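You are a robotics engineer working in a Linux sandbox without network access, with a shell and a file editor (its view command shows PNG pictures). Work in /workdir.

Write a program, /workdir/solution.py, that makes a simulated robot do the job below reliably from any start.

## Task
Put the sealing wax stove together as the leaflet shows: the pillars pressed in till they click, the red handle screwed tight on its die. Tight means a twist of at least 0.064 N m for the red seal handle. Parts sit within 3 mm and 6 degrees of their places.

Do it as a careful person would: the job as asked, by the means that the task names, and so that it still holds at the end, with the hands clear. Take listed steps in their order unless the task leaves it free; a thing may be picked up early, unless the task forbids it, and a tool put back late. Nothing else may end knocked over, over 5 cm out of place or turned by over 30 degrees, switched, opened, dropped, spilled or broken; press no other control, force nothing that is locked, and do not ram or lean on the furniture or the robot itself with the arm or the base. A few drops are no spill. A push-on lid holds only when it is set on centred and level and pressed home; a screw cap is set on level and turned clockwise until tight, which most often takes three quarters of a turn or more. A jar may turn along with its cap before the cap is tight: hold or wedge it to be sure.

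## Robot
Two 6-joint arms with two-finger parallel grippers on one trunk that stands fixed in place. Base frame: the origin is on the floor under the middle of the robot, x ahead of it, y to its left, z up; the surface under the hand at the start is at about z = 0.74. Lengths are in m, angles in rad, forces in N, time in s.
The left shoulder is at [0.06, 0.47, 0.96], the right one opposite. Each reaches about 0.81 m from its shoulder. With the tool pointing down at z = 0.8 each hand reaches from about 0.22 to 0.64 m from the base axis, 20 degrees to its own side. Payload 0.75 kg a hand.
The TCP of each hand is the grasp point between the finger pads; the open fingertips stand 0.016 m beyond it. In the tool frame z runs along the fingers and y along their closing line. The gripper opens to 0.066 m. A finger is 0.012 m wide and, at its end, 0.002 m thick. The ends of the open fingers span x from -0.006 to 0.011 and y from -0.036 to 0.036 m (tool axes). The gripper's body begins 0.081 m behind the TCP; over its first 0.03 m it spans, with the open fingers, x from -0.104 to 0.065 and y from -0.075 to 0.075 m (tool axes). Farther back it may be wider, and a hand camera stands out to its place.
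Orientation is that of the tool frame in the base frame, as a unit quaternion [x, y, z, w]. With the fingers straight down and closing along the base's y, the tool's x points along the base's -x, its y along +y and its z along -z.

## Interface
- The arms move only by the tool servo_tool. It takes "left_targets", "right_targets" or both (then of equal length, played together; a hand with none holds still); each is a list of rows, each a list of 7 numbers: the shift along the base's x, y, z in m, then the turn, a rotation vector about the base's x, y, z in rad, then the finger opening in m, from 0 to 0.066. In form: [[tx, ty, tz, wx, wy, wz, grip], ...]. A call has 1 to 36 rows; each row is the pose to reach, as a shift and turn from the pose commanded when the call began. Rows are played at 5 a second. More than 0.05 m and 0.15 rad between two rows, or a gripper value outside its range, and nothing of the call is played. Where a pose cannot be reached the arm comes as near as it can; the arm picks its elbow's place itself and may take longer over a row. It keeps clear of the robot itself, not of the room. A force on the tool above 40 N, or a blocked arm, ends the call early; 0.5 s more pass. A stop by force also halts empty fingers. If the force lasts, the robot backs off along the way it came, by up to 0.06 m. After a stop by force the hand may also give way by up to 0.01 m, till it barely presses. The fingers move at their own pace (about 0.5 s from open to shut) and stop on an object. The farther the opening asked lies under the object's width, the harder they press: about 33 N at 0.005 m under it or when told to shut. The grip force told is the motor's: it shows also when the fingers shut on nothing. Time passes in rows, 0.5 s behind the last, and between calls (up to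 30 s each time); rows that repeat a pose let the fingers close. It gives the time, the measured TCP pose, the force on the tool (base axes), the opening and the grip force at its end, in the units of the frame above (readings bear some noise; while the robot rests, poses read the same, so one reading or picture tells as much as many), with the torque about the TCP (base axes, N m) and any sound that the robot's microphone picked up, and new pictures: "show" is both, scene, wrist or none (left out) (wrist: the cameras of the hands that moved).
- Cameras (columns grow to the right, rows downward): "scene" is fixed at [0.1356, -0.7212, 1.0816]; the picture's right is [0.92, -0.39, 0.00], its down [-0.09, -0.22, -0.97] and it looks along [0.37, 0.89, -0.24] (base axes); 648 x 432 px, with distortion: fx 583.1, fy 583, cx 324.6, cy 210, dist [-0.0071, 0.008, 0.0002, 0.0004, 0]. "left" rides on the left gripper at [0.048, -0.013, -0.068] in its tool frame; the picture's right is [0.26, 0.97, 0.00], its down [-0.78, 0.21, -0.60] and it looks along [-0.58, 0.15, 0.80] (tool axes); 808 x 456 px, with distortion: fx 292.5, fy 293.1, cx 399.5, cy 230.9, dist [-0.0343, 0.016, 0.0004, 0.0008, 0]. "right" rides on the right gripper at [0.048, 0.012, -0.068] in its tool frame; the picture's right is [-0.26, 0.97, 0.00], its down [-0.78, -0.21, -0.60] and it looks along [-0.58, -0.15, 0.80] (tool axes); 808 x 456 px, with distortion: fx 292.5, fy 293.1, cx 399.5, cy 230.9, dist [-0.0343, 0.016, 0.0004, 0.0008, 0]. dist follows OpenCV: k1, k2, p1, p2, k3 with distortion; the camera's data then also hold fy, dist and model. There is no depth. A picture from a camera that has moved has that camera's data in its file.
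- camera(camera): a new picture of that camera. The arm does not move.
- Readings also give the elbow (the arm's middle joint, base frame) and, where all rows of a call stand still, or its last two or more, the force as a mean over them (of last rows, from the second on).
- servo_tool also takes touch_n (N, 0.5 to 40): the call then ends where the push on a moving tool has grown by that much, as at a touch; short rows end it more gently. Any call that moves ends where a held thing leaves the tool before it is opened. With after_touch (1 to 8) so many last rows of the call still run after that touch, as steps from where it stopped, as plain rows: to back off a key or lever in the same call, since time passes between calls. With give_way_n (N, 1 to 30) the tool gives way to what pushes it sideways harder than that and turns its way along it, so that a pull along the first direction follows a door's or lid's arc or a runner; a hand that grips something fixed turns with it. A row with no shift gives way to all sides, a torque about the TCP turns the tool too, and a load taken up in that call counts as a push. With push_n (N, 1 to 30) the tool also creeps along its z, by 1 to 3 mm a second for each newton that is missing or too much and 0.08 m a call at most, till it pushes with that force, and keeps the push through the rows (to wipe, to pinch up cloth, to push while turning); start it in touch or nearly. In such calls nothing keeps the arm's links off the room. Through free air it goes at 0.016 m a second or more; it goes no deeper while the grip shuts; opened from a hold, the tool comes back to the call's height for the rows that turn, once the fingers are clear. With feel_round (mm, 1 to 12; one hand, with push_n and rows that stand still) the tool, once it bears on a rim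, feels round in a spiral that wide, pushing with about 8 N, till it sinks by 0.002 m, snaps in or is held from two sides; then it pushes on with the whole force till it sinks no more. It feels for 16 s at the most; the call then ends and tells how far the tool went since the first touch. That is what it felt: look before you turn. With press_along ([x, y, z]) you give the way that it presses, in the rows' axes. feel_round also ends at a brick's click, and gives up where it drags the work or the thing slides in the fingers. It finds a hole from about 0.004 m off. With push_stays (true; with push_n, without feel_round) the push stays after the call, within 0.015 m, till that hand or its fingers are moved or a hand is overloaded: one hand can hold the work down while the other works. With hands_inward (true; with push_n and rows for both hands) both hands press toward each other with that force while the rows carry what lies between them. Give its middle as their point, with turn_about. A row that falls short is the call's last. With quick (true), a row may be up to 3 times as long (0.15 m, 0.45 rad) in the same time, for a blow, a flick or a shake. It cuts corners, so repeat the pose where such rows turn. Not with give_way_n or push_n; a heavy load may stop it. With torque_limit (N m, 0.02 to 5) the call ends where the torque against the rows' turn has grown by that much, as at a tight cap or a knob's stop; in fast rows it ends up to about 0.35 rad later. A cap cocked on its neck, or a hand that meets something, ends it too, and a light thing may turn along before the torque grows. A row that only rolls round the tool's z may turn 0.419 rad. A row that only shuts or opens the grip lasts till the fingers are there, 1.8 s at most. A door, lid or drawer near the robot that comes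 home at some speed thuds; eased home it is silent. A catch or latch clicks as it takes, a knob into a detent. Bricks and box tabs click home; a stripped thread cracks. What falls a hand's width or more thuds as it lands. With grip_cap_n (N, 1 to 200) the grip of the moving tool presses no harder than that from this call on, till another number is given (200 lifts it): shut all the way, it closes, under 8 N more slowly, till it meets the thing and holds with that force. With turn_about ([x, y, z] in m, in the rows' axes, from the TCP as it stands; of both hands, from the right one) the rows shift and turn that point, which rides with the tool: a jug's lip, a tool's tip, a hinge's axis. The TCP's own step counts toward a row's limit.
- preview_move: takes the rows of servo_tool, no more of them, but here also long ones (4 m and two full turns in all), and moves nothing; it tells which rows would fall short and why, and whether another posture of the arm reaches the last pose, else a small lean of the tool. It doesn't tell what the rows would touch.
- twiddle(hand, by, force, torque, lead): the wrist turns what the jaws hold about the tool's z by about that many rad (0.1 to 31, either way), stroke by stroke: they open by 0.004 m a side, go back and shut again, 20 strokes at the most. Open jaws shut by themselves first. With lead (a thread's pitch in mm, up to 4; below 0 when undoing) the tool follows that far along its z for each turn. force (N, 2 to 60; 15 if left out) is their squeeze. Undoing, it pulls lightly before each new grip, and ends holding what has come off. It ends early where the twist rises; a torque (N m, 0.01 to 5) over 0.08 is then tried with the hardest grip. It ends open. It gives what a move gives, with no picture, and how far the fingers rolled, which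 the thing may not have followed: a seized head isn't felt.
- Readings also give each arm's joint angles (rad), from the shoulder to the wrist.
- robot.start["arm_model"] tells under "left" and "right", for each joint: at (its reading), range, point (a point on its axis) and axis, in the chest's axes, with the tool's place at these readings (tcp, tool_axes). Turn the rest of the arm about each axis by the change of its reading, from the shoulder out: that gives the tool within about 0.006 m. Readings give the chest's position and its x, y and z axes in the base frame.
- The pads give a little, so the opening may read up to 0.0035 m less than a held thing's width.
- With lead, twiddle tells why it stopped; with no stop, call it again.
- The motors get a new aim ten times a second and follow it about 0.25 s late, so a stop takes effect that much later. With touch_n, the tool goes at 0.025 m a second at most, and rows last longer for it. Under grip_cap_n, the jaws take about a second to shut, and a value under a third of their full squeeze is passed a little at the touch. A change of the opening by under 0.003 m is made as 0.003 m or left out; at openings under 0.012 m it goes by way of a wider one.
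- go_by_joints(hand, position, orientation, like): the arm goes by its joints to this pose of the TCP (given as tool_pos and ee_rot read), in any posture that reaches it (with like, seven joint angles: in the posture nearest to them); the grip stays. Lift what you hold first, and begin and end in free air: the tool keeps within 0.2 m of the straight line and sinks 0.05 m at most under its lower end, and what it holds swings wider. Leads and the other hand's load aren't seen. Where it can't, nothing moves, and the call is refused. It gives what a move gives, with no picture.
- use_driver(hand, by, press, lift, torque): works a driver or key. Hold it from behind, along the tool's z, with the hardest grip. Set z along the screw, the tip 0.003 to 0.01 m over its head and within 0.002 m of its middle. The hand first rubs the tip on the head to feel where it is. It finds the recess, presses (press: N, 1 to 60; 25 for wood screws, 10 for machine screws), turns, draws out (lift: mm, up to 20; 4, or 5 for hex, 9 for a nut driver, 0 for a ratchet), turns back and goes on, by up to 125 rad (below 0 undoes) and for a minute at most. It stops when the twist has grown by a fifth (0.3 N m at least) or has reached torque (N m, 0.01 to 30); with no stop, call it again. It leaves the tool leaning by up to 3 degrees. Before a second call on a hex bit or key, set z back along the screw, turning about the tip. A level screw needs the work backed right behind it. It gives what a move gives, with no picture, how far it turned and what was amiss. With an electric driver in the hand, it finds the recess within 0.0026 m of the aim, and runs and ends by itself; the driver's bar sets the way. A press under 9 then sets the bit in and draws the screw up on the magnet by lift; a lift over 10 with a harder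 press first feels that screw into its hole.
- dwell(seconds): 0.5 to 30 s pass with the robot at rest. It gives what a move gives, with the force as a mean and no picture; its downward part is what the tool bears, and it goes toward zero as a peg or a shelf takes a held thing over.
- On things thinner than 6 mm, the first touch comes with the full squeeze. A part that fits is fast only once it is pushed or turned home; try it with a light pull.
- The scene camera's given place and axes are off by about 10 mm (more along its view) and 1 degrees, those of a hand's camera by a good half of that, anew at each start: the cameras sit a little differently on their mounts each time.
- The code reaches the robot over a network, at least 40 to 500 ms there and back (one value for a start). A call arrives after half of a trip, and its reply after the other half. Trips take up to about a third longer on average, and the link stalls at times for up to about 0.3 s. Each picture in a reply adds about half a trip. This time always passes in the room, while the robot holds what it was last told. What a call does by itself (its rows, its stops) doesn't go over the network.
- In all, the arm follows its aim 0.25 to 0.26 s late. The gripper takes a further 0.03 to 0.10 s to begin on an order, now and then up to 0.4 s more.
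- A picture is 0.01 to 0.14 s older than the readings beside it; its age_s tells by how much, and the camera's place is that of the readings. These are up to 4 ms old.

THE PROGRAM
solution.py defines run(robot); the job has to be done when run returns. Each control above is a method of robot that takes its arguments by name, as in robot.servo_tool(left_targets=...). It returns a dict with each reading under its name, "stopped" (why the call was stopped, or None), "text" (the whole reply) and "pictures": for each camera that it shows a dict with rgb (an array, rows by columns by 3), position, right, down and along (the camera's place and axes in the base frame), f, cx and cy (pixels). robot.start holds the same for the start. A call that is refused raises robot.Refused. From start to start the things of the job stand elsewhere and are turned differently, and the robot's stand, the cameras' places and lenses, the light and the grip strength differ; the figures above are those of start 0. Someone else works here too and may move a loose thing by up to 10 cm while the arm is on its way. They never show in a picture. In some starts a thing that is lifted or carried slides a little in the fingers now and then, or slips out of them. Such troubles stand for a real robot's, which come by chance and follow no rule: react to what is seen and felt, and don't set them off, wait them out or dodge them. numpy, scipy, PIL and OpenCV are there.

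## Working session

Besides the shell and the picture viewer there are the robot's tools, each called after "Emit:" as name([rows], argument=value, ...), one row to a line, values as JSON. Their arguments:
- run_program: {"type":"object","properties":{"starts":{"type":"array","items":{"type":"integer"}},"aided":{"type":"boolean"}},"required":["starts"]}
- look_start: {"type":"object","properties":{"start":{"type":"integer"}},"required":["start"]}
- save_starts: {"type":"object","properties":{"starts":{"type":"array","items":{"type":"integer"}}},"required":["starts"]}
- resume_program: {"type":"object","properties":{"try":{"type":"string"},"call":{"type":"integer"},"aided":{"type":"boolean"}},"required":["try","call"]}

Start 0 reads:
time: 0.0
left_tool_pos: [0.3614, 0.3697, 1.0665]
left_ee_rot: [0.001, 1.0, 0.003, -0.007]
left_contact_force: [-0.2, -0.8, -0.6]
left_torque: [0.0, -0.02, -0.01]
left_grip_width: 0.0659
left_finger_force: 0.0
left_joint angles: [0.323, -0.127, 0.0, 1.695, -0.002, 1.59, 0.319]
left_elbow: [0.08, 0.4631, 1.2651]
right_tool_pos: [0.2886, -0.0044, 1.0432]
right_ee_rot: [-0.002, 1.0, -0.008, -0.004]
right_contact_force: [0.7, 1.6, 0.9]
right_torque: [-0.08, 0.01, -0.04]
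right_grip_width: 0.0659
right_finger_force: 0.0
right_joint angles: [1.114, 0.681, 0.0, 0.595, 0.002, 1.883, 1.11]
right_elbow: [0.164, -0.259, 1.1561]
chest position: [0.0001, -0.0, 0.96]
chest axes: [[1.0, 0.0, 0.0], [0.0, 1.0, 0.0], [0.0, 0.0, 1.0]]
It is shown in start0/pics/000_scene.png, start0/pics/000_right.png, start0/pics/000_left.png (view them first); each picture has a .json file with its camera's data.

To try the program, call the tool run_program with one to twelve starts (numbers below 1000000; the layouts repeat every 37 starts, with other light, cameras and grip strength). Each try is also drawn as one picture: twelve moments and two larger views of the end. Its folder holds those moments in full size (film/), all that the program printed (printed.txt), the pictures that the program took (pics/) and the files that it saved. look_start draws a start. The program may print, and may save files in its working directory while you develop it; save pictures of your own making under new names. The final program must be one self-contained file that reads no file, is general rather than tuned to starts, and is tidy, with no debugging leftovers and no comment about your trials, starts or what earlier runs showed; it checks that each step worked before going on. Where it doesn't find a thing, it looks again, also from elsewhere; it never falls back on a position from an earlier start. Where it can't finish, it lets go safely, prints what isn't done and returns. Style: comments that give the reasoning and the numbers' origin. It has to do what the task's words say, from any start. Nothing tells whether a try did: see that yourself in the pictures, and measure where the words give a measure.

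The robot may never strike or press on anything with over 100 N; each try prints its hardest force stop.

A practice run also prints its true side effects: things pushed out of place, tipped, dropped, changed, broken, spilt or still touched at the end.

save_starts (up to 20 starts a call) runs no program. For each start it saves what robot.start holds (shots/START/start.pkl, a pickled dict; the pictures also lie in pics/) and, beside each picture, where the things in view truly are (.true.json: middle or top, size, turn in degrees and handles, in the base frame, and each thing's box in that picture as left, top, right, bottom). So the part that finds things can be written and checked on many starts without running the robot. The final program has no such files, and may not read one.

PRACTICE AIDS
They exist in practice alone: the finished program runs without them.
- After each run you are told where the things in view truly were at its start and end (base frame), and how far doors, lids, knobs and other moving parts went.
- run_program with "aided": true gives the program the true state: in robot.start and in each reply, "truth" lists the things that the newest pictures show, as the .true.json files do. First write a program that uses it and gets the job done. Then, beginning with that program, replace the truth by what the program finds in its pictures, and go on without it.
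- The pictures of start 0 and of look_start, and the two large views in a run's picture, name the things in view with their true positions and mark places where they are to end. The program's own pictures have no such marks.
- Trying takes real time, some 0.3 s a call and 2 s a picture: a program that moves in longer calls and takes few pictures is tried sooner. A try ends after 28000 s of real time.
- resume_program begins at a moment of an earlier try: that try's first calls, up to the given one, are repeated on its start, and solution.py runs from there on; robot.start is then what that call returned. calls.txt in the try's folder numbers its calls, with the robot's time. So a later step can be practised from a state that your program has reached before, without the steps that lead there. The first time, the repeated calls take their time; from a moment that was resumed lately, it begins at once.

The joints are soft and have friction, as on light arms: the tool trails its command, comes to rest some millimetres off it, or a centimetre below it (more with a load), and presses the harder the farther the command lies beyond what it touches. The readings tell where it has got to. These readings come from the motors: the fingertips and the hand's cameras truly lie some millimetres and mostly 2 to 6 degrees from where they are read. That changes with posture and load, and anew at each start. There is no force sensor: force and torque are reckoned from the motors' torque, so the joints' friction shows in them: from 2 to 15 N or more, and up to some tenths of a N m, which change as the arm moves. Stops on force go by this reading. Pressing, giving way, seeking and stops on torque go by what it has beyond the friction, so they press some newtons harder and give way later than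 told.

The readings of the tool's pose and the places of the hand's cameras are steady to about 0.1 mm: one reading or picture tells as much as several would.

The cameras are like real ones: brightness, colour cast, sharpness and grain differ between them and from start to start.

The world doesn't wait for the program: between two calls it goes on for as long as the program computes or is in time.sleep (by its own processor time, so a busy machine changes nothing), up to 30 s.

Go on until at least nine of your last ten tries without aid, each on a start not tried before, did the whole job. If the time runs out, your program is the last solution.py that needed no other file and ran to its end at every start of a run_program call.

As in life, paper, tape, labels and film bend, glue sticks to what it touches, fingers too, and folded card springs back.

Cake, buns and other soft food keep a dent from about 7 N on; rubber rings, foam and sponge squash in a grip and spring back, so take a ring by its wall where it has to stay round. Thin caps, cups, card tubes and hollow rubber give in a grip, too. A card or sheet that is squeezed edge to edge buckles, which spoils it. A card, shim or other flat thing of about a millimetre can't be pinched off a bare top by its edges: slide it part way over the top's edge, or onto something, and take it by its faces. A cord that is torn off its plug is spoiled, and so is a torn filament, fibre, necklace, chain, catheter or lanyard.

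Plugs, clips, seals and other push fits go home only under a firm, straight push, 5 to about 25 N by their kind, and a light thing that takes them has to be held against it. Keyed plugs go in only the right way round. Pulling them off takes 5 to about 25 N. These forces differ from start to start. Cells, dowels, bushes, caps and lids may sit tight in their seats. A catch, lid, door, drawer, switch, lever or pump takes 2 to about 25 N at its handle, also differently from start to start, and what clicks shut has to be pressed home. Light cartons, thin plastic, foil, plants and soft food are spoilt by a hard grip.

```bash
cd /workdir; ls -laR . | head -50; cat start0/pics/*.json; nproc; free -g; python3 -V; pip list 2>/dev/null
```

```text
.:
total 16
drwxr-xr-x  4 agent agent 4096 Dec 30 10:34 .
drwxr-xr-x 22 root  root  4096 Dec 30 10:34 ..
drwxr-xr-x  2 agent agent 4096 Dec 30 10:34 pics
drwxr-xr-x  3 agent agent 4096 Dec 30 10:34 start0

./pics:
total 8
drwxr-xr-x 2 agent agent 4096 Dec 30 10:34 .
drwxr-xr-x 4 agent agent 4096 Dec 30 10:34 ..

./start0:
total 12
drwxr-xr-x 3 agent agent 4096 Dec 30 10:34 .
drwxr-xr-x 4 agent agent 4096 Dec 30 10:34 ..
drwxr-xr-x 2 agent agent 4096 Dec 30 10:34 pics

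./start0/pics:
total 1504
drwxr-xr-x 2 agent agent   4096 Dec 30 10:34 .
drwxr-xr-x 3 agent agent   4096 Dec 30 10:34 ..
-rw-r--r-- 1 agent agent    274 Jan  1  1970 000_left.json
-rw-r--r-- 1 agent agent 502802 Jan  1  1970 000_left.png
-rw-r--r-- 1 agent agent    276 Jan  1  1970 000_right.json
-rw-r--r-- 1 agent agent 550928 Jan  1  1970 000_right.png
-rw-r--r-- 1 agent agent    276 Jan  1  1970 000_scene.json
-rw-r--r-- 1 agent agent 462574 Jan  1  1970 000_scene.png
{"position": [0.3154, 0.3565, 1.1346], "right": [-0.2554, 0.9668, 0.0097], "down": [0.7834, 0.2011, 0.588], "along": [0.5665, 0.1579, -0.8087], "f": 292.5, "cx": 399.5, "cy": 230.9, "fy": 293.1, "dist": [-0.0343, 0.016, 0.0004, 0.0008, 0], "model": "radial", "age_s": 0.021}{"position": [0.2433, 0.0086, 1.1116], "right": [0.2506, 0.968, -0.0168], "down": [0.7818, -0.1921, 0.5933], "along": [0.5711, -0.1618, -0.8048], "f": 292.5, "cx": 399.5, "cy": 230.9, "fy": 293.1, "dist": [-0.0343, 0.016, 0.0004, 0.0008, 0], "model": "radial", "age_s": 0.024}{"position": [0.1356, -0.7212, 1.0816], "right": [0.9223, -0.3865, 0.0], "down": [-0.0938, -0.2238, -0.9701], "along": [0.3749, 0.8947, -0.2427], "f": 583.1, "cx": 324.6, "cy": 210.0, "fy": 583.0, "dist": [-0.0071, 0.008, 0.0002, 0.0004, 0], "model": "radial", "age_s": 0.081}2
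               total        used        free      shared  buff/cache   available
Mem:               3           0           3           0           0           3
Swap:              0           0           0
Python 3.13.15
```

View /workdir/start0/pics/000_scene.png

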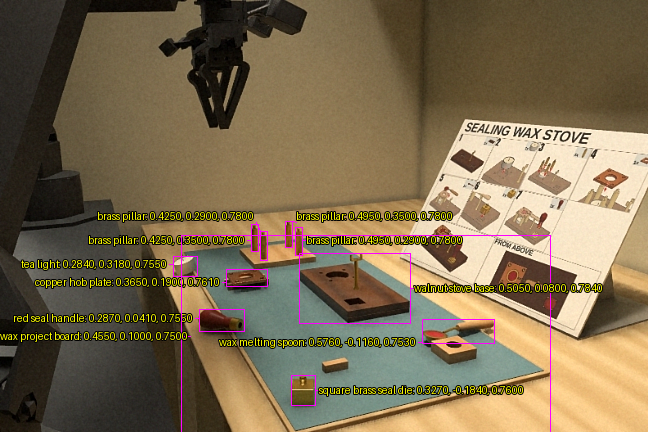

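View /workdir/start0/pics/000_right.png

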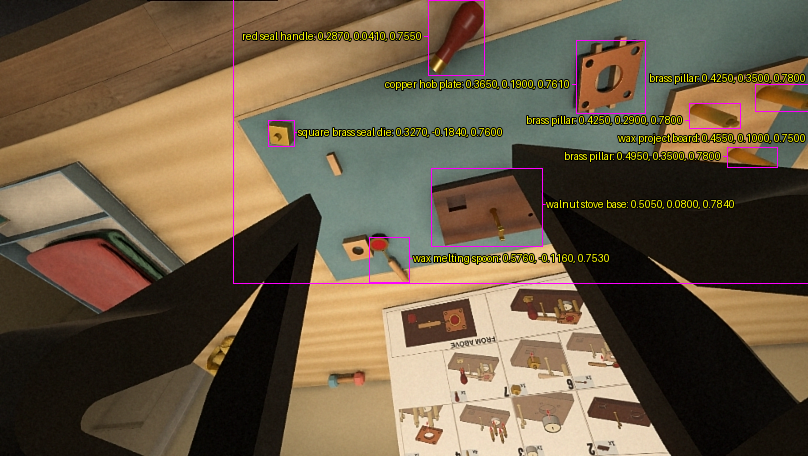

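View /workdir/start0/pics/000_left.png

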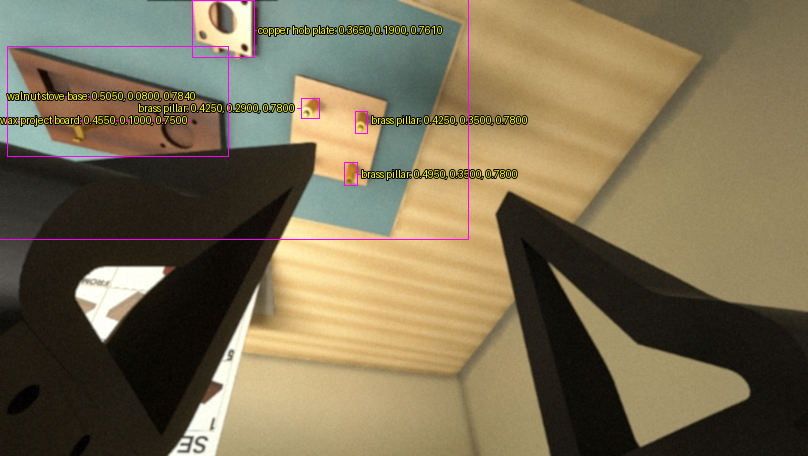

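Emit:
save_starts(starts=[0,1,2,3,4,5,6,7,8,9,10,11])

```text
shots/0: start.pkl, pics/000_scene.true.json, pics/000_right.true.json, pics/000_left.true.json
shots/1: start.pkl, pics/000_scene.true.json, pics/000_right.true.json, pics/000_left.true.json
shots/2: start.pkl, pics/000_scene.true.json, pics/000_right.true.json, pics/000_left.true.json
shots/3: start.pkl, pics/000_scene.true.json, pics/000_right.true.json, pics/000_left.true.json
shots/4: start.pkl, pics/000_scene.true.json, pics/000_right.true.json, pics/000_left.true.json
shots/5: start.pkl, pics/000_scene.true.json, pics/000_right.true.json, pics/000_left.true.json
shots/6: start.pkl, pics/000_scene.true.json, pics/000_right.true.json, pics/000_left.true.json
shots/7: start.pkl, pics/000_scene.true.json, pics/000_right.true.json, pics/000_left.true.json
shots/8: start.pkl, pics/000_scene.true.json, pics/000_right.true.json, pics/000_left.true.json
shots/9: start.pkl, pics/000_scene.true.json, pics/000_right.true.json, pics/000_left.true.json
shots/10: start.pkl, pics/000_scene.true.json, pics/000_right.true.json, pics/000_left.true.json
shots/11: start.pkl, pics/000_scene.true.json, pics/000_right.true.json, pics/000_left.true.json
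```

```bash
cd /workdir; ls -R shots/0; for f in shots/0/pics/*.true.json; do echo $f; cat $f; echo; done; python3 -c "
import pickle
s=pickle.load(open('shots/0/start.pkl','rb'))
for k,v in s.items():
    if k=='pictures':
        for c,p in v.items(): print(c,{a:(b if a!='rgb' else b.shape) for a,b in p.items()})
    else: print(k,':',v)
"; python3 -c "import numpy,scipy,cv2,PIL;print(numpy.__version__,scipy.__version__,cv2.__version__,PIL.__version__)"; python3 -c "import matplotlib"; python3 -c "import mujoco"; python3 -c "import torch"; python3 -c "import sklearn"; which gcc g++ cc
```

```text
shots/0:
pics
start.pkl

shots/0/pics:
000_left.json
000_left.png
000_left.true.json
000_right.json
000_right.png
000_right.true.json
000_scene.json
000_scene.png
000_scene.true.json
shots/0/pics/000_left.true.json
{"time_s": 0.0, "things": [{"name": "tea light", "centre": [0.284, 0.318, 0.755], "size": [0.038, 0.038, 0.021], "yaw": 158.0, "tilt": 15, "foot_top_z": [0.738, 0.772]}, {"name": "copper hob plate", "centre": [0.365, 0.19, 0.761], "size": [0.056, 0.056, 0.005], "yaw": -90.0, "tilt": 0, "foot_top_z": [0.759, 0.764], "box": [192, 0, 254, 57]}, {"name": "wax melting spoon", "centre": [0.576, -0.116, 0.753], "size": [0.122, 0.032, 0.022], "yaw": 10.0, "tilt": 8, "foot_top_z": [0.733, 0.773]}, {"name": "square brass seal die", "centre": [0.327, -0.184, 0.76], "size": [0.024, 0.024, 0.027], "yaw": 157.0, "tilt": 0, "foot_top_z": [0.747, 0.774]}, {"name": "brass pillar", "centre": [0.425, 0.29, 0.78], "size": [0.012, 0.012, 0.06], "yaw": 90.0, "tilt": 0, "foot_top_z": [0.75, 0.81], "box": [301, 98, 319, 118]}, {"name": "brass pillar", "centre": [0.425, 0.35, 0.78], "size": [0.012, 0.012, 0.06], "yaw": 90.0, "tilt": 0, "foot_top_z": [0.75, 0.81], "box": [355, 111, 367, 133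]}, {"name": "brass pillar", "centre": [0.495, 0.29, 0.78], "size": [0.012, 0.012, 0.06], "yaw": 90.0, "tilt": 0, "foot_top_z": [0.75, 0.81]}, {"name": "brass pillar", "centre": [0.495, 0.35, 0.78], "size": [0.012, 0.012, 0.06], "yaw": 90.0, "tilt": 0, "foot_top_z": [0.75, 0.81], "box": [344, 162, 357, 185]}, {"name": "red seal handle", "centre": [0.287, 0.041, 0.755], "size": [0.028, 0.028, 0.068], "yaw": 129.0, "tilt": 92, "foot_top_z": [0.74, 0.77]}, {"name": "wax project board", "centre": [0.455, 0.1, 0.75], "size": [0.68, 0.32, 0.021], "yaw": -90.0, "tilt": 0, "foot_top_z": [0.74, 0.761], "box": [-25, -9, 468, 239]}, {"name": "walnut stove base", "centre": [0.505, 0.08, 0.784], "size": [0.2, 0.1, 0.073], "yaw": -90.0, "tilt": 0, "foot_top_z": [0.747, 0.82], "box": [7, 46, 228, 156]}]}
shots/0/pics/000_right.true.json
{"time_s": 0.0, "things": [{"name": "tea light", "centre": [0.284, 0.318, 0.755], "size": [0.038, 0.038, 0.021], "yaw": 158.0, "tilt": 15, "foot_top_z": [0.738, 0.772]}, {"name": "copper hob plate", "centre": [0.365, 0.19, 0.761], "size": [0.056, 0.056, 0.005], "yaw": -90.0, "tilt": 0, "foot_top_z": [0.759, 0.764], "box": [576, 40, 645, 113]}, {"name": "wax melting spoon", "centre": [0.576, -0.116, 0.753], "size": [0.122, 0.032, 0.022], "yaw": 10.0, "tilt": 8, "foot_top_z": [0.733, 0.773], "box": [369, 237, 409, 282]}, {"name": "square brass seal die", "centre": [0.327, -0.184, 0.76], "size": [0.024, 0.024, 0.027], "yaw": 157.0, "tilt": 0, "foot_top_z": [0.747, 0.774], "box": [268, 120, 294, 146]}, {"name": "brass pillar", "centre": [0.425, 0.29, 0.78], "size": [0.012, 0.012, 0.06], "yaw": 90.0, "tilt": 0, "foot_top_z": [0.75, 0.81], "box": [689, 103, 740, 128]}, {"name": "brass pillar", "centre": [0.425, 0.35, 0.78], "size": [0.012, 0.012, 0.06], "yaw":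 90.0, "tilt": 0, "foot_top_z": [0.75, 0.81], "box": [755, 84, 820, 111]}, {"name": "brass pillar", "centre": [0.495, 0.29, 0.78], "size": [0.012, 0.012, 0.06], "yaw": 90.0, "tilt": 0, "foot_top_z": [0.75, 0.81]}, {"name": "brass pillar", "centre": [0.495, 0.35, 0.78], "size": [0.012, 0.012, 0.06], "yaw": 90.0, "tilt": 0, "foot_top_z": [0.75, 0.81], "box": [727, 147, 777, 167]}, {"name": "red seal handle", "centre": [0.287, 0.041, 0.755], "size": [0.028, 0.028, 0.068], "yaw": 129.0, "tilt": 92, "foot_top_z": [0.74, 0.77], "box": [428, 0, 484, 75]}, {"name": "wax project board", "centre": [0.455, 0.1, 0.75], "size": [0.68, 0.32, 0.021], "yaw": -90.0, "tilt": 0, "foot_top_z": [0.74, 0.761], "box": [233, -10, 827, 283]}, {"name": "walnut stove base", "centre": [0.505, 0.08, 0.784], "size": [0.2, 0.1, 0.073], "yaw": -90.0, "tilt": 0, "foot_top_z": [0.747, 0.82], "box": [431, 168, 542, 246]}]}
shots/0/pics/000_scene.true.json
{"time_s": 0.0, "things": [{"name": "tea light", "centre": [0.284, 0.318, 0.755], "size": [0.038, 0.038, 0.021], "yaw": 158.0, "tilt": 15, "foot_top_z": [0.738, 0.772], "box": [173, 256, 197, 276]}, {"name": "copper hob plate", "centre": [0.365, 0.19, 0.761], "size": [0.056, 0.056, 0.005], "yaw": -90.0, "tilt": 0, "foot_top_z": [0.759, 0.764], "box": [226, 269, 267, 286]}, {"name": "wax melting spoon", "centre": [0.576, -0.116, 0.753], "size": [0.122, 0.032, 0.022], "yaw": 10.0, "tilt": 8, "foot_top_z": [0.733, 0.773], "box": [422, 319, 494, 343]}, {"name": "square brass seal die", "centre": [0.327, -0.184, 0.76], "size": [0.024, 0.024, 0.027], "yaw": 157.0, "tilt": 0, "foot_top_z": [0.747, 0.774], "box": [291, 375, 315, 405]}, {"name": "brass pillar", "centre": [0.425, 0.29, 0.78], "size": [0.012, 0.012, 0.06], "yaw": 90.0, "tilt": 0, "foot_top_z": [0.75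, 0.81], "box": [260, 231, 267, 260]}, {"name": "brass pillar", "centre": [0.425, 0.35, 0.78], "size": [0.012, 0.012, 0.06], "yaw": 90.0, "tilt": 0, "foot_top_z": [0.75, 0.81], "box": [251, 224, 258, 251]}, {"name": "brass pillar", "centre": [0.495, 0.29, 0.78], "size": [0.012, 0.012, 0.06], "yaw": 90.0, "tilt": 0, "foot_top_z": [0.75, 0.81], "box": [295, 227, 302, 255]}, {"name": "brass pillar", "centre": [0.495, 0.35, 0.78], "size": [0.012, 0.012, 0.06], "yaw": 90.0, "tilt": 0, "foot_top_z": [0.75, 0.81], "box": [285, 221, 292, 247]}, {"name": "red seal handle", "centre": [0.287, 0.041, 0.755], "size": [0.028, 0.028, 0.068], "yaw": 129.0, "tilt": 92, "foot_top_z": [0.74, 0.77], "box": [199, 309, 244, 331]}, {"name": "wax project board", "centre": [0.455, 0.1, 0.75], "size": [0.68, 0.32, 0.021], "yaw": -90.0, "tilt": 0, "foot_top_z": [0.74, 0.761], "box": [181, 235, 550, 433]}, {"name": "walnut stove base", "centre": [0.505, 0.08, 0.784], "size": [0.2, 0.1, 0.073], "yaw": -90.0, "tilt": 0, "foot_top_z": [0.747, 0.82], "box": [299, 253, 410, 323]}]}
stopped : None
text : time: 0.0
left_tool_pos: [0.3614, 0.3697, 1.0665]
left_ee_rot: [0.001, 1.0, 0.003, -0.007]
left_contact_force: [-0.2, -0.8, -0.6]
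left_torque: [0.0, -0.02, -0.01]
left_grip_width: 0.0659
left_finger_force: 0.0
left_joint angles: [0.323, -0.127, 0.0, 1.695, -0.002, 1.59, 0.319]
left_elbow: [0.08, 0.4631, 1.2651]
right_tool_pos: [0.2886, -0.0044, 1.0432]
right_ee_rot: [-0.002, 1.0, -0.008, -0.004]
right_contact_force: [0.7, 1.6, 0.9]
right_torque: [-0.08, 0.01, -0.04]
right_grip_width: 0.0659
right_finger_force: 0.0
right_joint angles: [1.114, 0.681, 0.0, 0.595, 0.002, 1.883, 1.11]
right_elbow: [0.164, -0.259, 1.1561]
chest position: [0.0001, -0.0, 0.96]
chest axes: [[1.0, 0.0, 0.0], [0.0, 1.0, 0.0], [0.0, 0.0, 1.0]]
time : 0.0
left_tool_pos : [0.3614, 0.3697, 1.0665]
left_ee_rot : [0.001, 1.0, 0.003, -0.007]
left_contact_force : [-0.2, -0.8, -0.6]
left_torque : [0.0, -0.02, -0.01]
left_grip_width : 0.0659
left_finger_force : 0.0
left_joint angles : [0.323, -0.127, 0.0, 1.695, -0.002, 1.59, 0.319]
left_elbow : [0.08, 0.4631, 1.2651]
right_tool_pos : [0.2886, -0.0044, 1.0432]
right_ee_rot : [-0.002, 1.0, -0.008, -0.004]
right_contact_force : [0.7, 1.6, 0.9]
right_torque : [-0.08, 0.01, -0.04]
right_grip_width : 0.0659
right_finger_force : 0.0
right_joint angles : [1.114, 0.681, 0.0, 0.595, 0.002, 1.883, 1.11]
right_elbow : [0.164, -0.259, 1.1561]
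chest position : [0.0001, -0.0, 0.96]
chest axes : [[1.0, 0.0, 0.0], [0.0, 1.0, 0.0], [0.0, 0.0, 1.0]]
scene {'position': array([ 0.1356, -0.7212,  1.0816]), 'right': array([ 0.9223, -0.3865,  0.    ]), 'down': array([-0.0938, -0.2238, -0.9701]), 'along': array([ 0.3749,  0.8947, -0.2427]), 'f': 583.1, 'cx': 324.6, 'cy': 210.0, 'fy': 583.0, 'dist': array([-0.0071,  0.008 ,  0.0002,  0.0004,  0.    ]), 'model': 'radial', 'age_s': 0.081, 'rgb': (432, 648, 3)}
right {'position': array([0.2433, 0.0086, 1.1116]), 'right': array([ 0.2506,  0.968 , -0.0168]), 'down': array([ 0.7818, -0.1921,  0.5933]), 'along': array([ 0.5711, -0.1618, -0.8048]), 'f': 292.5, 'cx': 399.5, 'cy': 230.9, 'fy': 293.1, 'dist': array([-0.0343,  0.016 ,  0.0004,  0.0008,  0.    ]), 'model': 'radial', 'age_s': 0.024, 'rgb': (456, 808, 3)}
left {'position': array([0.3154, 0.3565, 1.1346]), 'right': array([-0.2554,  0.9668,  0.0097]), 'down': array([0.7834, 0.2011, 0.588 ]), 'along': array([ 0.5665,  0.1579, -0.8087]), 'f': 292.5, 'cx': 399.5, 'cy': 230.9, 'fy': 293.1, 'dist': array([-0.0343,  0.016 ,  0.0004,  0.0008,  0.    ]), 'model': 'radial', 'age_s': 0.021, 'rgb': (456, 808, 3)}
arm_model : {'left': {'at': [0.32219, -0.12793, 0.0, 1.69506, -0.00157, 1.59034, 0.31992], 'range': [[-3.05433, 3.05433], [-1.81514, 1.22173], [0.0, 0.0], [0.03491, 3.10669], [-3.05433, 3.05433], [-1.8326, 2.19911], [-3.05433, 3.05433]], 'point': [[0.06, 0.47, -0.048], [0.06, 0.47, 0.0], [0.06, 0.47, 0.0], [0.0797, 0.4634, 0.3051], [0.2694, 0.4001, 0.3059], [0.3643, 0.3684, 0.3062], [0.3628, 0.3691, 0.2015]], 'axis': [[0.0, 0.0, -1.0], [0.3167, 0.9485, 0.0], [0.0, 0.0, 0.0], [0.3167, 0.9485, 0.0], [-0.9485, 0.3167, -0.0036], [0.3167, 0.9485, 0.0016], [0.0146, -0.0065, 0.9999]], 'slides': [False, False, False, False, False,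 False, False], 'tcp': [0.3614, 0.3697, 0.1065], 'tool_axes': [[-0.9999, 0.0014, 0.0138], [0.0015, 1.0, 0.0065], [-0.0138, 0.0065, -0.9999]]}, 'right': {'at': [1.11387, 0.68085, 0.0, 0.59481, 0.00209, 1.88391, 1.10933], 'range': [[-3.05433, 3.05433], [-1.81514, 1.22173], [0.0, 0.0], [0.03491, 3.10669], [-3.05433, 3.05433], [-1.8326, 2.19911], [-3.05433, 3.05433]], 'point': [[0.06, -0.47, -0.0481], [0.06, -0.47, 0.0], [0.06, -0.47, 0.0], [0.1637, -0.259, 0.1956], [0.2481, -0.0873, 0.2538], [0.2903, -0.0014, 0.2829], [0.2893, -0.003, 0.1782]], 'axis': [[0.0, 0.0, 1.0], [-0.8974, 0.4412, 0.0], [0.0, 0.0, 0.0], [-0.8974, 0.4412, 0.0], [0.4221, 0.8586, 0.291], [-0.8977, 0.4407, 0.0019], [-0.0096, -0.0152, -0.9998]], 'slides': [False, False, False, False, False, False, False], 'tcp': [0.2885, -0.0045, 0.0832], 'tool_axes': [[-1.0, -0.0043, 0.0089], [-0.0045, 0.9999, -0.0152], [-0.0088, -0.0152, -0.9998]]}}
2.3.5 1.16.1 4.12.0 12.3.0Traceback (most recent call last):
  File "<string>", line 1, in <module>
    import matplotlib
ModuleNotFoundError: No module named 'matplotlib'
Traceback (most recent call last):
  File "<string>", line 1, in <module>
    import torch
ModuleNotFoundError: No module named 'torch'
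Traceback (most recent call last):
  File "<string>", line 1, in <module>
    import sklearn
ModuleNotFoundError: No module named 'sklearn'
which: no gcc in (/usr/local/sbin:/usr/local/bin:/usr/sbin:/usr/bin:/sbin:/bin)
which: no g++ in (/usr/local/sbin:/usr/local/bin:/usr/sbin:/usr/bin:/sbin:/bin)
which: no cc in (/usr/local/sbin:/usr/local/bin:/usr/sbin:/usr/bin:/sbin:/bin)
```

```bash
cd /workdir; mkdir -p v; python3 -c "
from PIL import Image
import numpy as np
for c in ['scene','right','left']:
    ims=[Image.open(f'shots/{i}/pics/000_{c}.png') for i in range(12)]
    w,h=ims[0].size
    for k in range(2):
        M=Image.new('RGB',(w*2,h*3))
        for j in range(6): M.paste(ims[k*6+j],((j%2)*w,(j//2)*h))
        M.save(f'v/{c}{k}.png')
im=Image.open('shots/0/pics/000_scene.png').crop((400,105,648,345)).resize((1240,1200),Image.LANCZOS).save('v/leaf.png')
"
python3 -c "
import json
for i in range(12):
    t=json.load(open(f'/workdir/shots/{i}/pics/000_scene.true.json'))['things']
    print(i)
    for x in t: print('   ',x['name'],x['centre'],x['size'],x['yaw'],x['tilt'],x['foot_top_z'])
"
```

```text
0
    tea light [0.284, 0.318, 0.755] [0.038, 0.038, 0.021] 158.0 15 [0.738, 0.772]
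    copper hob plate [0.365, 0.19, 0.761] [0.056, 0.056, 0.005] -90.0 0 [0.759, 0.764]
    wax melting spoon [0.576, -0.116, 0.753] [0.122, 0.032, 0.022] 10.0 8 [0.733, 0.773]
    square brass seal die [0.327, -0.184, 0.76] [0.024, 0.024, 0.027] 157.0 0 [0.747, 0.774]
    brass pillar [0.425, 0.29, 0.78] [0.012, 0.012, 0.06] 90.0 0 [0.75, 0.81]
    brass pillar [0.425, 0.35, 0.78] [0.012, 0.012, 0.06] 90.0 0 [0.75, 0.81]
    brass pillar [0.495, 0.29, 0.78] [0.012, 0.012, 0.06] 90.0 0 [0.75, 0.81]
    brass pillar [0.495, 0.35, 0.78] [0.012, 0.012, 0.06] 90.0 0 [0.75, 0.81]
    red seal handle [0.287, 0.041, 0.755] [0.028, 0.028, 0.068] 129.0 92 [0.74, 0.77]
    wax project board [0.455, 0.1, 0.75] [0.68, 0.32, 0.021] -90.0 0 [0.74, 0.761]
    walnut stove base [0.505, 0.08, 0.784] [0.2, 0.1, 0.073] -90.0 0 [0.747, 0.82]
1
    tea light [0.38, 0.009, 0.754] [0.038, 0.038, 0.021] -156.0 13 [0.738, 0.77]
    copper hob plate [0.465, 0.14, 0.761] [0.056, 0.056, 0.005] -90.0 0 [0.759, 0.764]
    wax melting spoon [0.52, -0.256, 0.754] [0.122, 0.032, 0.022] 163.0 6 [0.736, 0.772]
    square brass seal die [0.559, -0.168, 0.76] [0.024, 0.024, 0.027] 3.0 0 [0.747, 0.774]
    brass pillar [0.525, 0.24, 0.78] [0.012, 0.012, 0.06] 90.0 0 [0.75, 0.81]
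    brass pillar [0.525, 0.3, 0.78] [0.012, 0.012, 0.06] 90.0 0 [0.75, 0.81]
    brass pillar [0.595, 0.24, 0.78] [0.012, 0.012, 0.06] 90.0 0 [0.75, 0.81]
    brass pillar [0.595, 0.3, 0.78] [0.012, 0.012, 0.06] 90.0 0 [0.75, 0.81]
    red seal handle [0.509, -0.05, 0.759] [0.028, 0.028, 0.068] 63.0 83 [0.738, 0.781]
    wax project board [0.555, 0.05, 0.75] [0.68, 0.32, 0.021] -90.0 0 [0.74, 0.761]
    walnut stove base [0.605, 0.03, 0.784] [0.2, 0.1, 0.073] -90.0 0 [0.747, 0.82]
2
    tea light [0.334, 0.283, 0.757] [0.038, 0.038, 0.021] -111.0 0 [0.747, 0.768]
    copper hob plate [0.365, 0.14, 0.761] [0.056, 0.056, 0.005] -90.0 0 [0.759, 0.764]
    wax melting spoon [0.387, -0.244, 0.754] [0.122, 0.032, 0.022] 64.0 6 [0.736, 0.772]
    square brass seal die [0.474, -0.199, 0.76] [0.024, 0.024, 0.027] -25.0 0 [0.747, 0.774]
    brass pillar [0.425, 0.24, 0.78] [0.012, 0.012, 0.06] 90.0 0 [0.75, 0.81]
    brass pillar [0.425, 0.3, 0.78] [0.012, 0.012, 0.06] 90.0 0 [0.75, 0.81]
    brass pillar [0.495, 0.24, 0.78] [0.012, 0.012, 0.06] 90.0 0 [0.75, 0.81]
    brass pillar [0.495, 0.3, 0.78] [0.012, 0.012, 0.06] 90.0 0 [0.75, 0.81]
    red seal handle [0.387, -0.019, 0.759] [0.028, 0.028, 0.068] 67.0 83 [0.738, 0.781]
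    wax project board [0.455, 0.05, 0.75] [0.68, 0.32, 0.021] -90.0 0 [0.74, 0.761]
    walnut stove base [0.505, 0.03, 0.784] [0.2, 0.1, 0.073] -90.0 0 [0.747, 0.82]
3
    tea light [0.356, 0.001, 0.757] [0.038, 0.038, 0.021] -145.0 0 [0.747, 0.768]
    copper hob plate [0.365, 0.14, 0.761] [0.056, 0.056, 0.005] -90.0 0 [0.759, 0.764]
    wax melting spoon [0.322, -0.228, 0.752] [0.122, 0.032, 0.022] 159.0 9 [0.732, 0.773]
    square brass seal die [0.309, -0.157, 0.76] [0.024, 0.024, 0.027] -88.0 0 [0.747, 0.774]
    brass pillar [0.425, 0.24, 0.78] [0.012, 0.012, 0.06] 90.0 0 [0.75, 0.81]
    brass pillar [0.425, 0.3, 0.78] [0.012, 0.012, 0.06] 90.0 0 [0.75, 0.81]
    brass pillar [0.495, 0.24, 0.78] [0.012, 0.012, 0.06] 90.0 0 [0.75, 0.81]
    brass pillar [0.495, 0.3, 0.78] [0.012, 0.012, 0.06] 90.0 0 [0.75, 0.81]
    red seal handle [0.368, -0.112, 0.759] [0.028, 0.028, 0.068] 54.0 83 [0.742, 0.777]
    wax project board [0.455, 0.05, 0.75] [0.68, 0.32, 0.021] -90.0 0 [0.74, 0.761]
    walnut stove base [0.505, 0.03, 0.784] [0.2, 0.1, 0.073] -90.0 0 [0.747, 0.82]
    wax stove leaflet [0.779, 0.125, 0.873] [0.42, 0.193, 0.265] -82.0 0 [0.74, 1.005]
4
    tea light [0.493, 0.364, 0.757] [0.038, 0.038, 0.021] 134.0 0 [0.747, 0.768]
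    copper hob plate [0.415, 0.14, 0.761] [0.056, 0.056, 0.005] -90.0 0 [0.759, 0.764]
    wax melting spoon [0.411, -0.126, 0.758] [0.122, 0.032, 0.022] -80.0 0 [0.747, 0.769]
    square brass seal die [0.674, -0.262, 0.758] [0.024, 0.024, 0.027] -17.0 23 [0.74, 0.776]
    brass pillar [0.475, 0.24, 0.78] [0.012, 0.012, 0.06] 90.0 0 [0.75, 0.81]
    brass pillar [0.475, 0.3, 0.78] [0.012, 0.012, 0.06] 90.0 0 [0.75, 0.81]
    brass pillar [0.545, 0.24, 0.78] [0.012, 0.012, 0.06] 90.0 0 [0.75, 0.81]
    brass pillar [0.545, 0.3, 0.78] [0.012, 0.012, 0.06] 90.0 0 [0.75, 0.81]
    red seal handle [0.719, -0.193, 0.752] [0.028, 0.028, 0.068] 158.0 82 [0.73, 0.775]
    wax project board [0.505, 0.05, 0.75] [0.68, 0.32, 0.021] -90.0 0 [0.74, 0.761]
    walnut stove base [0.555, 0.03, 0.784] [0.2, 0.1, 0.073] -90.0 0 [0.747, 0.82]
5
    tea light [0.301, 0.262, 0.757] [0.038, 0.038, 0.021] -123.0 0 [0.747, 0.768]
    copper hob plate [0.365, 0.14, 0.761] [0.056, 0.056, 0.005] -90.0 0 [0.759, 0.764]
    wax melting spoon [0.335, -0.137, 0.754] [0.122, 0.032, 0.022] -40.0 6 [0.736, 0.772]
    square brass seal die [0.393, -0.042, 0.76] [0.024, 0.024, 0.027] 50.0 0 [0.747, 0.774]
    brass pillar [0.425, 0.24, 0.78] [0.012, 0.012, 0.06] 90.0 0 [0.75, 0.81]
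    brass pillar [0.425, 0.3, 0.78] [0.012, 0.012, 0.06] 90.0 0 [0.75, 0.81]
    brass pillar [0.495, 0.24, 0.78] [0.012, 0.012, 0.06] 90.0 0 [0.75, 0.81]
    brass pillar [0.495, 0.3, 0.78] [0.012, 0.012, 0.06] 90.0 0 [0.75, 0.81]
    red seal handle [0.602, -0.126, 0.759] [0.028, 0.028, 0.068] 149.0 83 [0.738, 0.781]
    wax project board [0.455, 0.05, 0.75] [0.68, 0.32, 0.021] -90.0 0 [0.74, 0.761]
    walnut stove base [0.505, 0.03, 0.784] [0.2, 0.1, 0.073] -90.0 0 [0.747, 0.82]
6
    tea light [0.504, 0.245, 0.757] [0.038, 0.038, 0.021] 81.0 0 [0.747, 0.768]
    copper hob plate [0.415, 0.19, 0.761] [0.056, 0.056, 0.005] -90.0 0 [0.759, 0.764]
    wax melting spoon [0.438, -0.035, 0.754] [0.122, 0.032, 0.022] 126.0 6 [0.736, 0.772]
    square brass seal die [0.524, -0.193, 0.76] [0.024, 0.024, 0.027] -68.0 0 [0.747, 0.774]
    brass pillar [0.475, 0.29, 0.78] [0.012, 0.012, 0.06] 90.0 0 [0.75, 0.81]
    brass pillar [0.475, 0.35, 0.78] [0.012, 0.012, 0.06] 90.0 0 [0.75, 0.81]
    brass pillar [0.545, 0.29, 0.78] [0.012, 0.012, 0.06] 90.0 0 [0.75, 0.81]
    brass pillar [0.545, 0.35, 0.78] [0.012, 0.012, 0.06] 90.0 0 [0.75, 0.81]
    red seal handle [0.381, -0.128, 0.759] [0.028, 0.028, 0.068] -170.0 83 [0.74, 0.779]
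    wax project board [0.505, 0.1, 0.75] [0.68, 0.32, 0.021] -90.0 0 [0.74, 0.761]
    walnut stove base [0.555, 0.08, 0.784] [0.2, 0.1, 0.073] -90.0 0 [0.747, 0.82]
7
    tea light [0.484, 0.375, 0.757] [0.038, 0.038, 0.021] 44.0 0 [0.747, 0.768]
    copper hob plate [0.415, 0.14, 0.761] [0.056, 0.056, 0.005] -90.0 0 [0.759, 0.764]
    wax melting spoon [0.411, -0.158, 0.754] [0.122, 0.032, 0.022] -164.0 6 [0.736, 0.772]
    square brass seal die [0.655, -0.22, 0.76] [0.024, 0.024, 0.027] 167.0 0 [0.747, 0.774]
    brass pillar [0.475, 0.24, 0.78] [0.012, 0.012, 0.06] 90.0 0 [0.75, 0.81]
    brass pillar [0.475, 0.3, 0.78] [0.012, 0.012, 0.06] 90.0 0 [0.75, 0.81]
    brass pillar [0.545, 0.24, 0.78] [0.012, 0.012, 0.06] 90.0 0 [0.75, 0.81]
    brass pillar [0.545, 0.3, 0.78] [0.012, 0.012, 0.06] 90.0 0 [0.75, 0.81]
    red seal handle [0.57, -0.299, 0.755] [0.028, 0.028, 0.068] -129.0 92 [0.74, 0.77]
    wax project board [0.505, 0.05, 0.75] [0.68, 0.32, 0.021] -90.0 0 [0.74, 0.761]
    walnut stove base [0.555, 0.03, 0.784] [0.2, 0.1, 0.073] -90.0 0 [0.747, 0.82]
8
    tea light [0.348, 0.091, 0.757] [0.038, 0.038, 0.021] 38.0 0 [0.747, 0.768]
    copper hob plate [0.365, 0.19, 0.761] [0.056, 0.056, 0.005] -90.0 0 [0.759, 0.764]
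    wax melting spoon [0.401, -0.151, 0.758] [0.122, 0.032, 0.022] 102.0 0 [0.747, 0.769]
    square brass seal die [0.282, -0.031, 0.757] [0.024, 0.024, 0.027] 93.0 21 [0.74, 0.773]
    brass pillar [0.425, 0.29, 0.78] [0.012, 0.012, 0.06] 90.0 0 [0.75, 0.81]
    brass pillar [0.425, 0.35, 0.78] [0.012, 0.012, 0.06] 90.0 0 [0.75, 0.81]
    brass pillar [0.495, 0.29, 0.78] [0.012, 0.012, 0.06] 90.0 0 [0.75, 0.81]
    brass pillar [0.495, 0.35, 0.78] [0.012, 0.012, 0.06] 90.0 0 [0.75, 0.81]
    red seal handle [0.483, -0.157, 0.759] [0.028, 0.028, 0.068] 73.0 83 [0.742, 0.777]
    wax project board [0.455, 0.1, 0.75] [0.68, 0.32, 0.021] -90.0 0 [0.74, 0.761]
    walnut stove base [0.505, 0.08, 0.784] [0.2, 0.1, 0.073] -90.0 0 [0.747, 0.82]
    wax stove leaflet [0.783, 0.154, 0.873] [0.42, 0.193, 0.265] -82.0 0 [0.74, 1.005]
9
    tea light [0.319, 0.067, 0.757] [0.038, 0.038, 0.021] -113.0 0 [0.747, 0.768]
    copper hob plate [0.365, 0.14, 0.761] [0.056, 0.056, 0.005] -90.0 0 [0.759, 0.764]
    wax melting spoon [0.316, -0.097, 0.754] [0.122, 0.032, 0.022] 69.0 6 [0.736, 0.772]
    square brass seal die [0.601, -0.27, 0.76] [0.024, 0.024, 0.027] 108.0 0 [0.747, 0.774]
    brass pillar [0.425, 0.24, 0.78] [0.012, 0.012, 0.06] 90.0 0 [0.75, 0.81]
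    brass pillar [0.425, 0.3, 0.78] [0.012, 0.012, 0.06] 90.0 0 [0.75, 0.81]
    brass pillar [0.495, 0.24, 0.78] [0.012, 0.012, 0.06] 90.0 0 [0.75, 0.81]
    brass pillar [0.495, 0.3, 0.78] [0.012, 0.012, 0.06] 90.0 0 [0.75, 0.81]
    red seal handle [0.422, -0.155, 0.759] [0.028, 0.028, 0.068] -60.0 82 [0.737, 0.782]
    walnut stove base [0.505, 0.03, 0.784] [0.2, 0.1, 0.073] -90.0 0 [0.747, 0.82]
    wax project board [0.455, 0.05, 0.75] [0.68, 0.32, 0.021] -90.0 0 [0.74, 0.761]
10
    tea light [0.37, 0.383, 0.757] [0.038, 0.038, 0.021] 137.0 0 [0.747, 0.768]
    copper hob plate [0.365, 0.14, 0.761] [0.056, 0.056, 0.005] -90.0 0 [0.759, 0.764]
    wax melting spoon [0.545, -0.286, 0.751] [0.122, 0.032, 0.022] -57.0 10 [0.729, 0.774]
    square brass seal die [0.348, -0.019, 0.76] [0.024, 0.024, 0.027] -5.0 0 [0.747, 0.774]
    brass pillar [0.425, 0.24, 0.78] [0.012, 0.012, 0.06] 90.0 0 [0.75, 0.81]
    brass pillar [0.425, 0.3, 0.78] [0.012, 0.012, 0.06] 90.0 0 [0.75, 0.81]
    brass pillar [0.495, 0.24, 0.78] [0.012, 0.012, 0.06] 90.0 0 [0.75, 0.81]
    brass pillar [0.495, 0.3, 0.78] [0.012, 0.012, 0.06] 90.0 0 [0.75, 0.81]
    red seal handle [0.55, -0.151, 0.759] [0.028, 0.028, 0.068] 63.0 83 [0.738, 0.781]
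    wax project board [0.455, 0.05, 0.75] [0.68, 0.32, 0.021] -90.0 0 [0.74, 0.761]
    walnut stove base [0.505, 0.03, 0.784] [0.2, 0.1, 0.073] -90.0 0 [0.747, 0.82]
11
    tea light [0.324, 0.05, 0.757] [0.038, 0.038, 0.021] -148.0 0 [0.747, 0.768]
    copper hob plate [0.365, 0.19, 0.761] [0.056, 0.056, 0.005] -90.0 0 [0.759, 0.764]
    wax melting spoon [0.409, -0.132, 0.755] [0.122, 0.032, 0.022] -120.0 31 [0.731, 0.779]
    square brass seal die [0.563, -0.213, 0.76] [0.024, 0.024, 0.027] -126.0 0 [0.747, 0.774]
    brass pillar [0.425, 0.29, 0.78] [0.012, 0.012, 0.06] 90.0 0 [0.75, 0.81]
    brass pillar [0.425, 0.35, 0.78] [0.012, 0.012, 0.06] 90.0 0 [0.75, 0.81]
    brass pillar [0.495, 0.29, 0.78] [0.012, 0.012, 0.06] 90.0 0 [0.75, 0.81]
    brass pillar [0.495, 0.35, 0.78] [0.012, 0.012, 0.06] 90.0 0 [0.75, 0.81]
    red seal handle [0.392, 0.044, 0.759] [0.028, 0.028, 0.068] -83.0 83 [0.742, 0.777]
    wax project board [0.455, 0.1, 0.75] [0.68, 0.32, 0.021] -90.0 0 [0.74, 0.761]
    walnut stove base [0.505, 0.08, 0.784] [0.2, 0.1, 0.073] -90.0 0 [0.747, 0.82]
```

View /workdir/v/scene0.png

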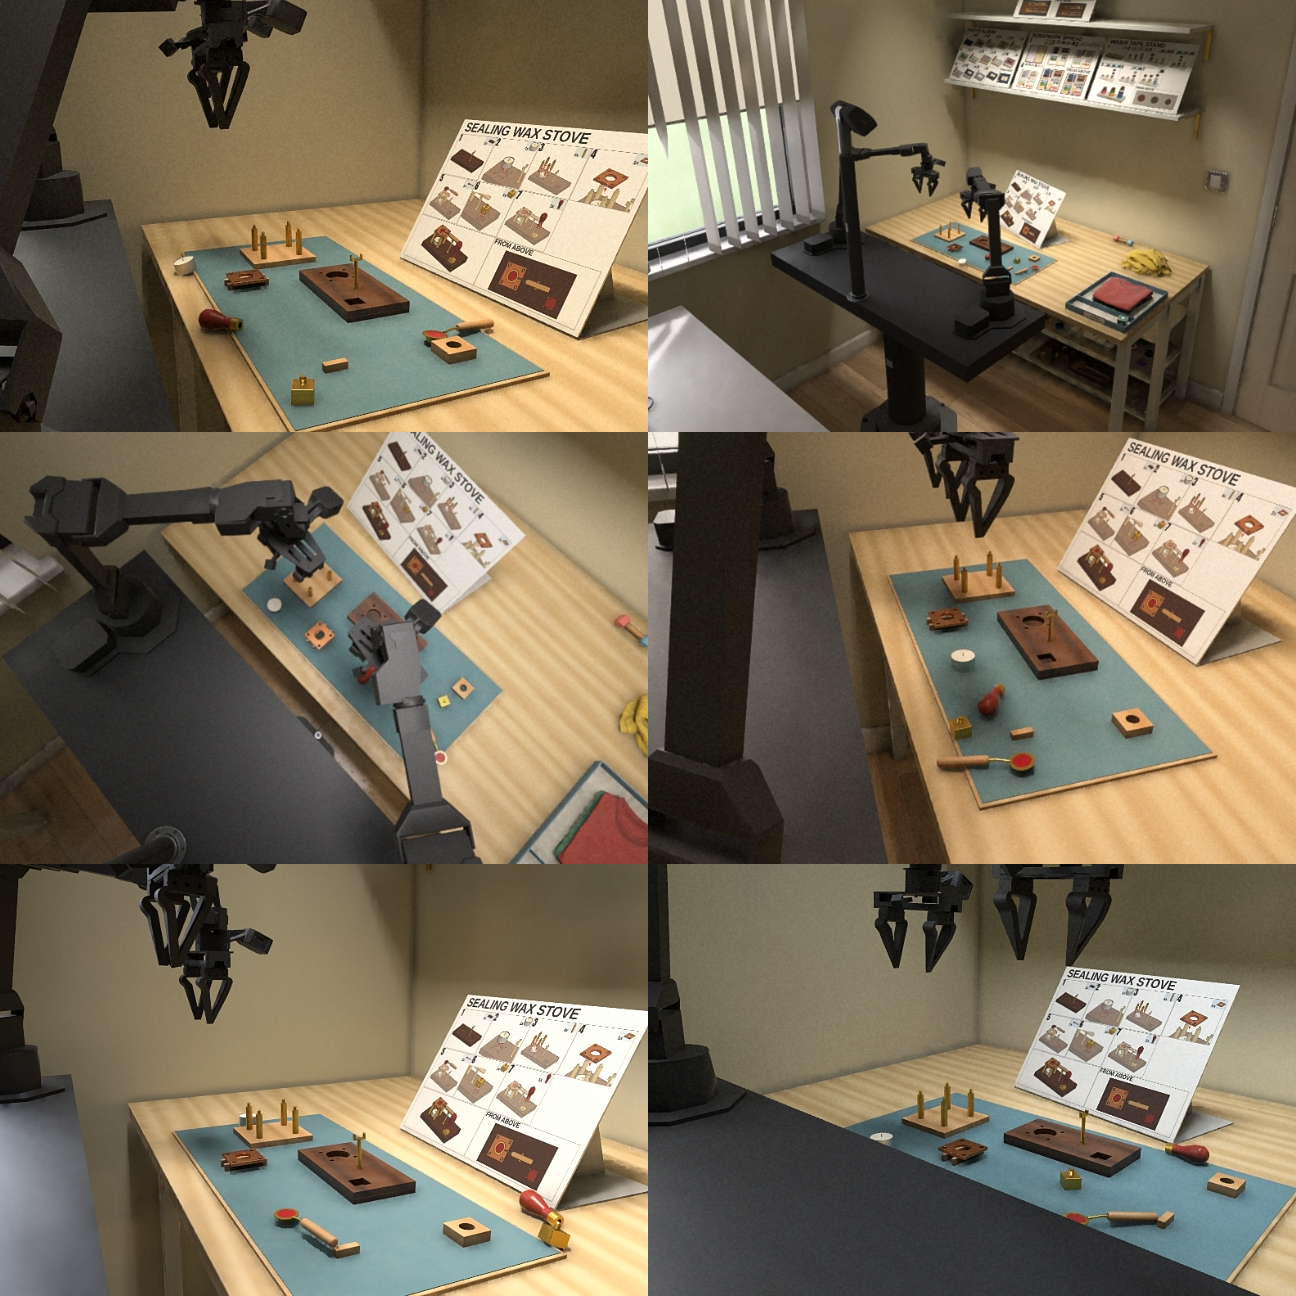

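View /workdir/v/leaf.png

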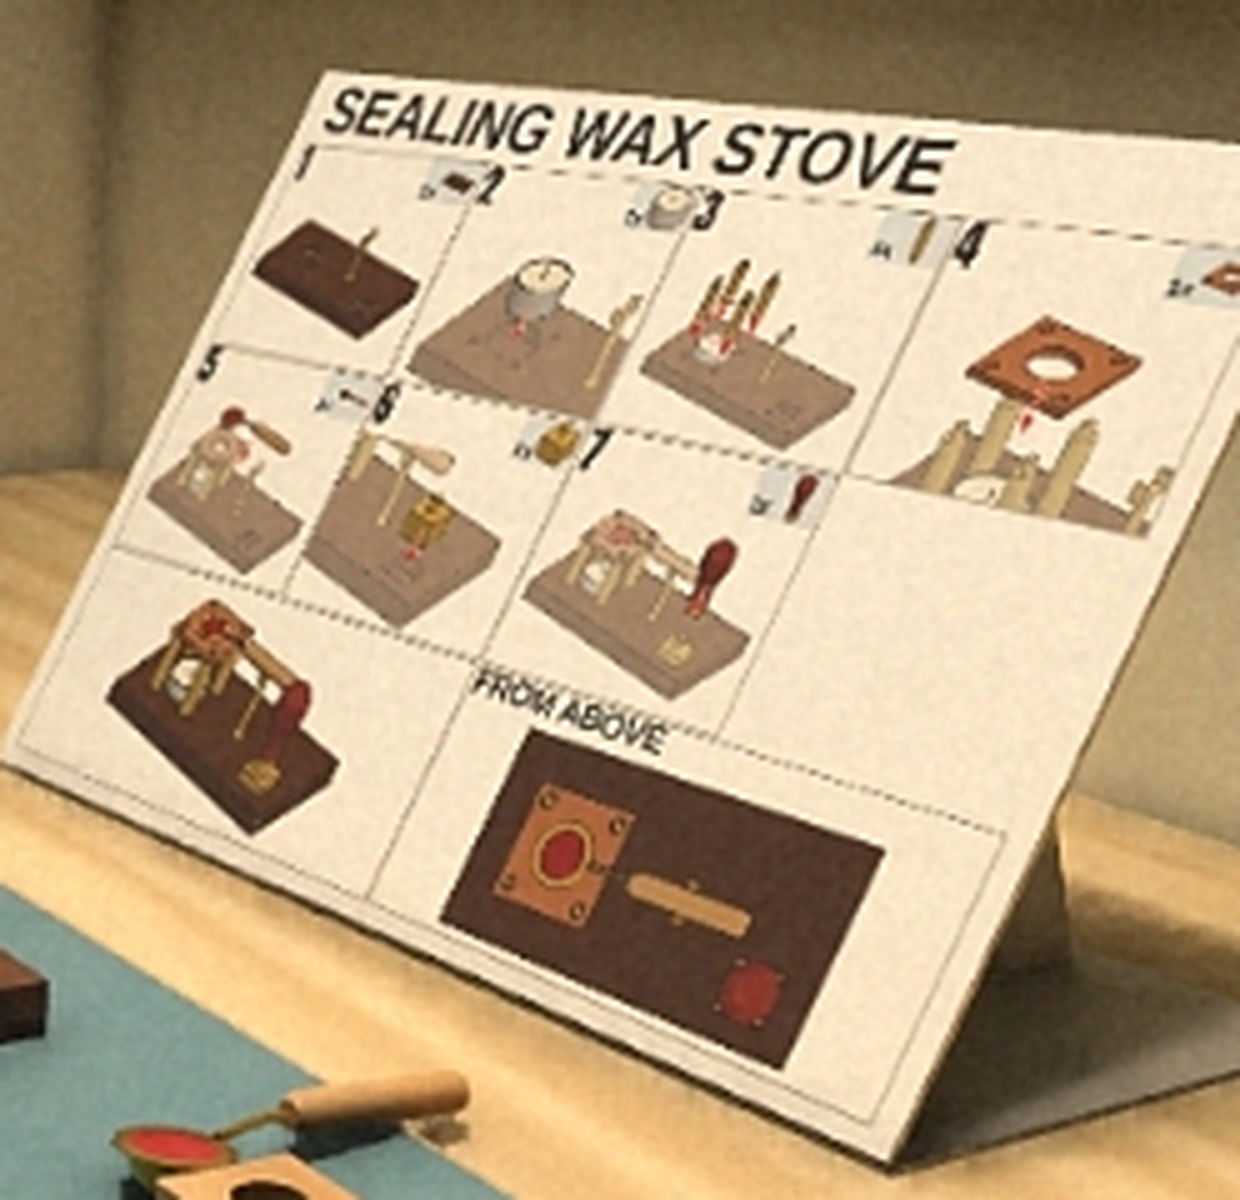

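Emit:
save_starts(starts=[12,13,14,15,16,17,18,19,20,21,22,23,24,25,26,27,28,29,30,31])

```text
shots/12: start.pkl, pics/000_scene.true.json, pics/000_right.true.json, pics/000_left.true.json
shots/13: start.pkl, pics/000_scene.true.json, pics/000_right.true.json, pics/000_left.true.json
shots/14: start.pkl, pics/000_scene.true.json, pics/000_right.true.json, pics/000_left.true.json
shots/15: start.pkl, pics/000_scene.true.json, pics/000_right.true.json, pics/000_left.true.json
shots/16: start.pkl, pics/000_scene.true.json, pics/000_right.true.json, pics/000_left.true.json
shots/17: start.pkl, pics/000_scene.true.json, pics/000_right.true.json, pics/000_left.true.json
shots/18: start.pkl, pics/000_scene.true.json, pics/000_right.true.json, pics/000_left.true.json
shots/19: start.pkl, pics/000_scene.true.json, pics/000_right.true.json, pics/000_left.true.json
shots/20: start.pkl, pics/000_scene.true.json, pics/000_right.true.json, pics/000_left.true.json
shots/21: start.pkl, pics/000_scene.true.json, pics/000_right.true.json, pics/000_left.true.json
shots/22: start.pkl, pics/000_scene.true.json, pics/000_right.true.json, pics/000_left.true.json
shots/23: start.pkl, pics/000_scene.true.json, pics/000_right.true.json, pics/000_left.true.json
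shots/24: start.pkl, pics/000_scene.true.json, pics/000_right.true.json, pics/000_left.true.json
shots/25: start.pkl, pics/000_scene.true.json, pics/000_right.true.json, pics/000_left.true.json
shots/26: start.pkl, pics/000_scene.true.json, pics/000_right.true.json, pics/000_left.true.json
shots/27: start.pkl, pics/000_scene.true.json, pics/000_right.true.json, pics/000_left.true.json
shots/28: start.pkl, pics/000_scene.true.json, pics/000_right.true.json, pics/000_left.true.json
shots/29: start.pkl, pics/000_scene.true.json, pics/000_right.true.json, pics/000_left.true.json
shots/30: start.pkl, pics/000_scene.true.json, pics/000_right.true.json, pics/000_left.true.json
shots/31: start.pkl, pics/000_scene.true.json, pics/000_right.true.json, pics/000_left.true.json
```

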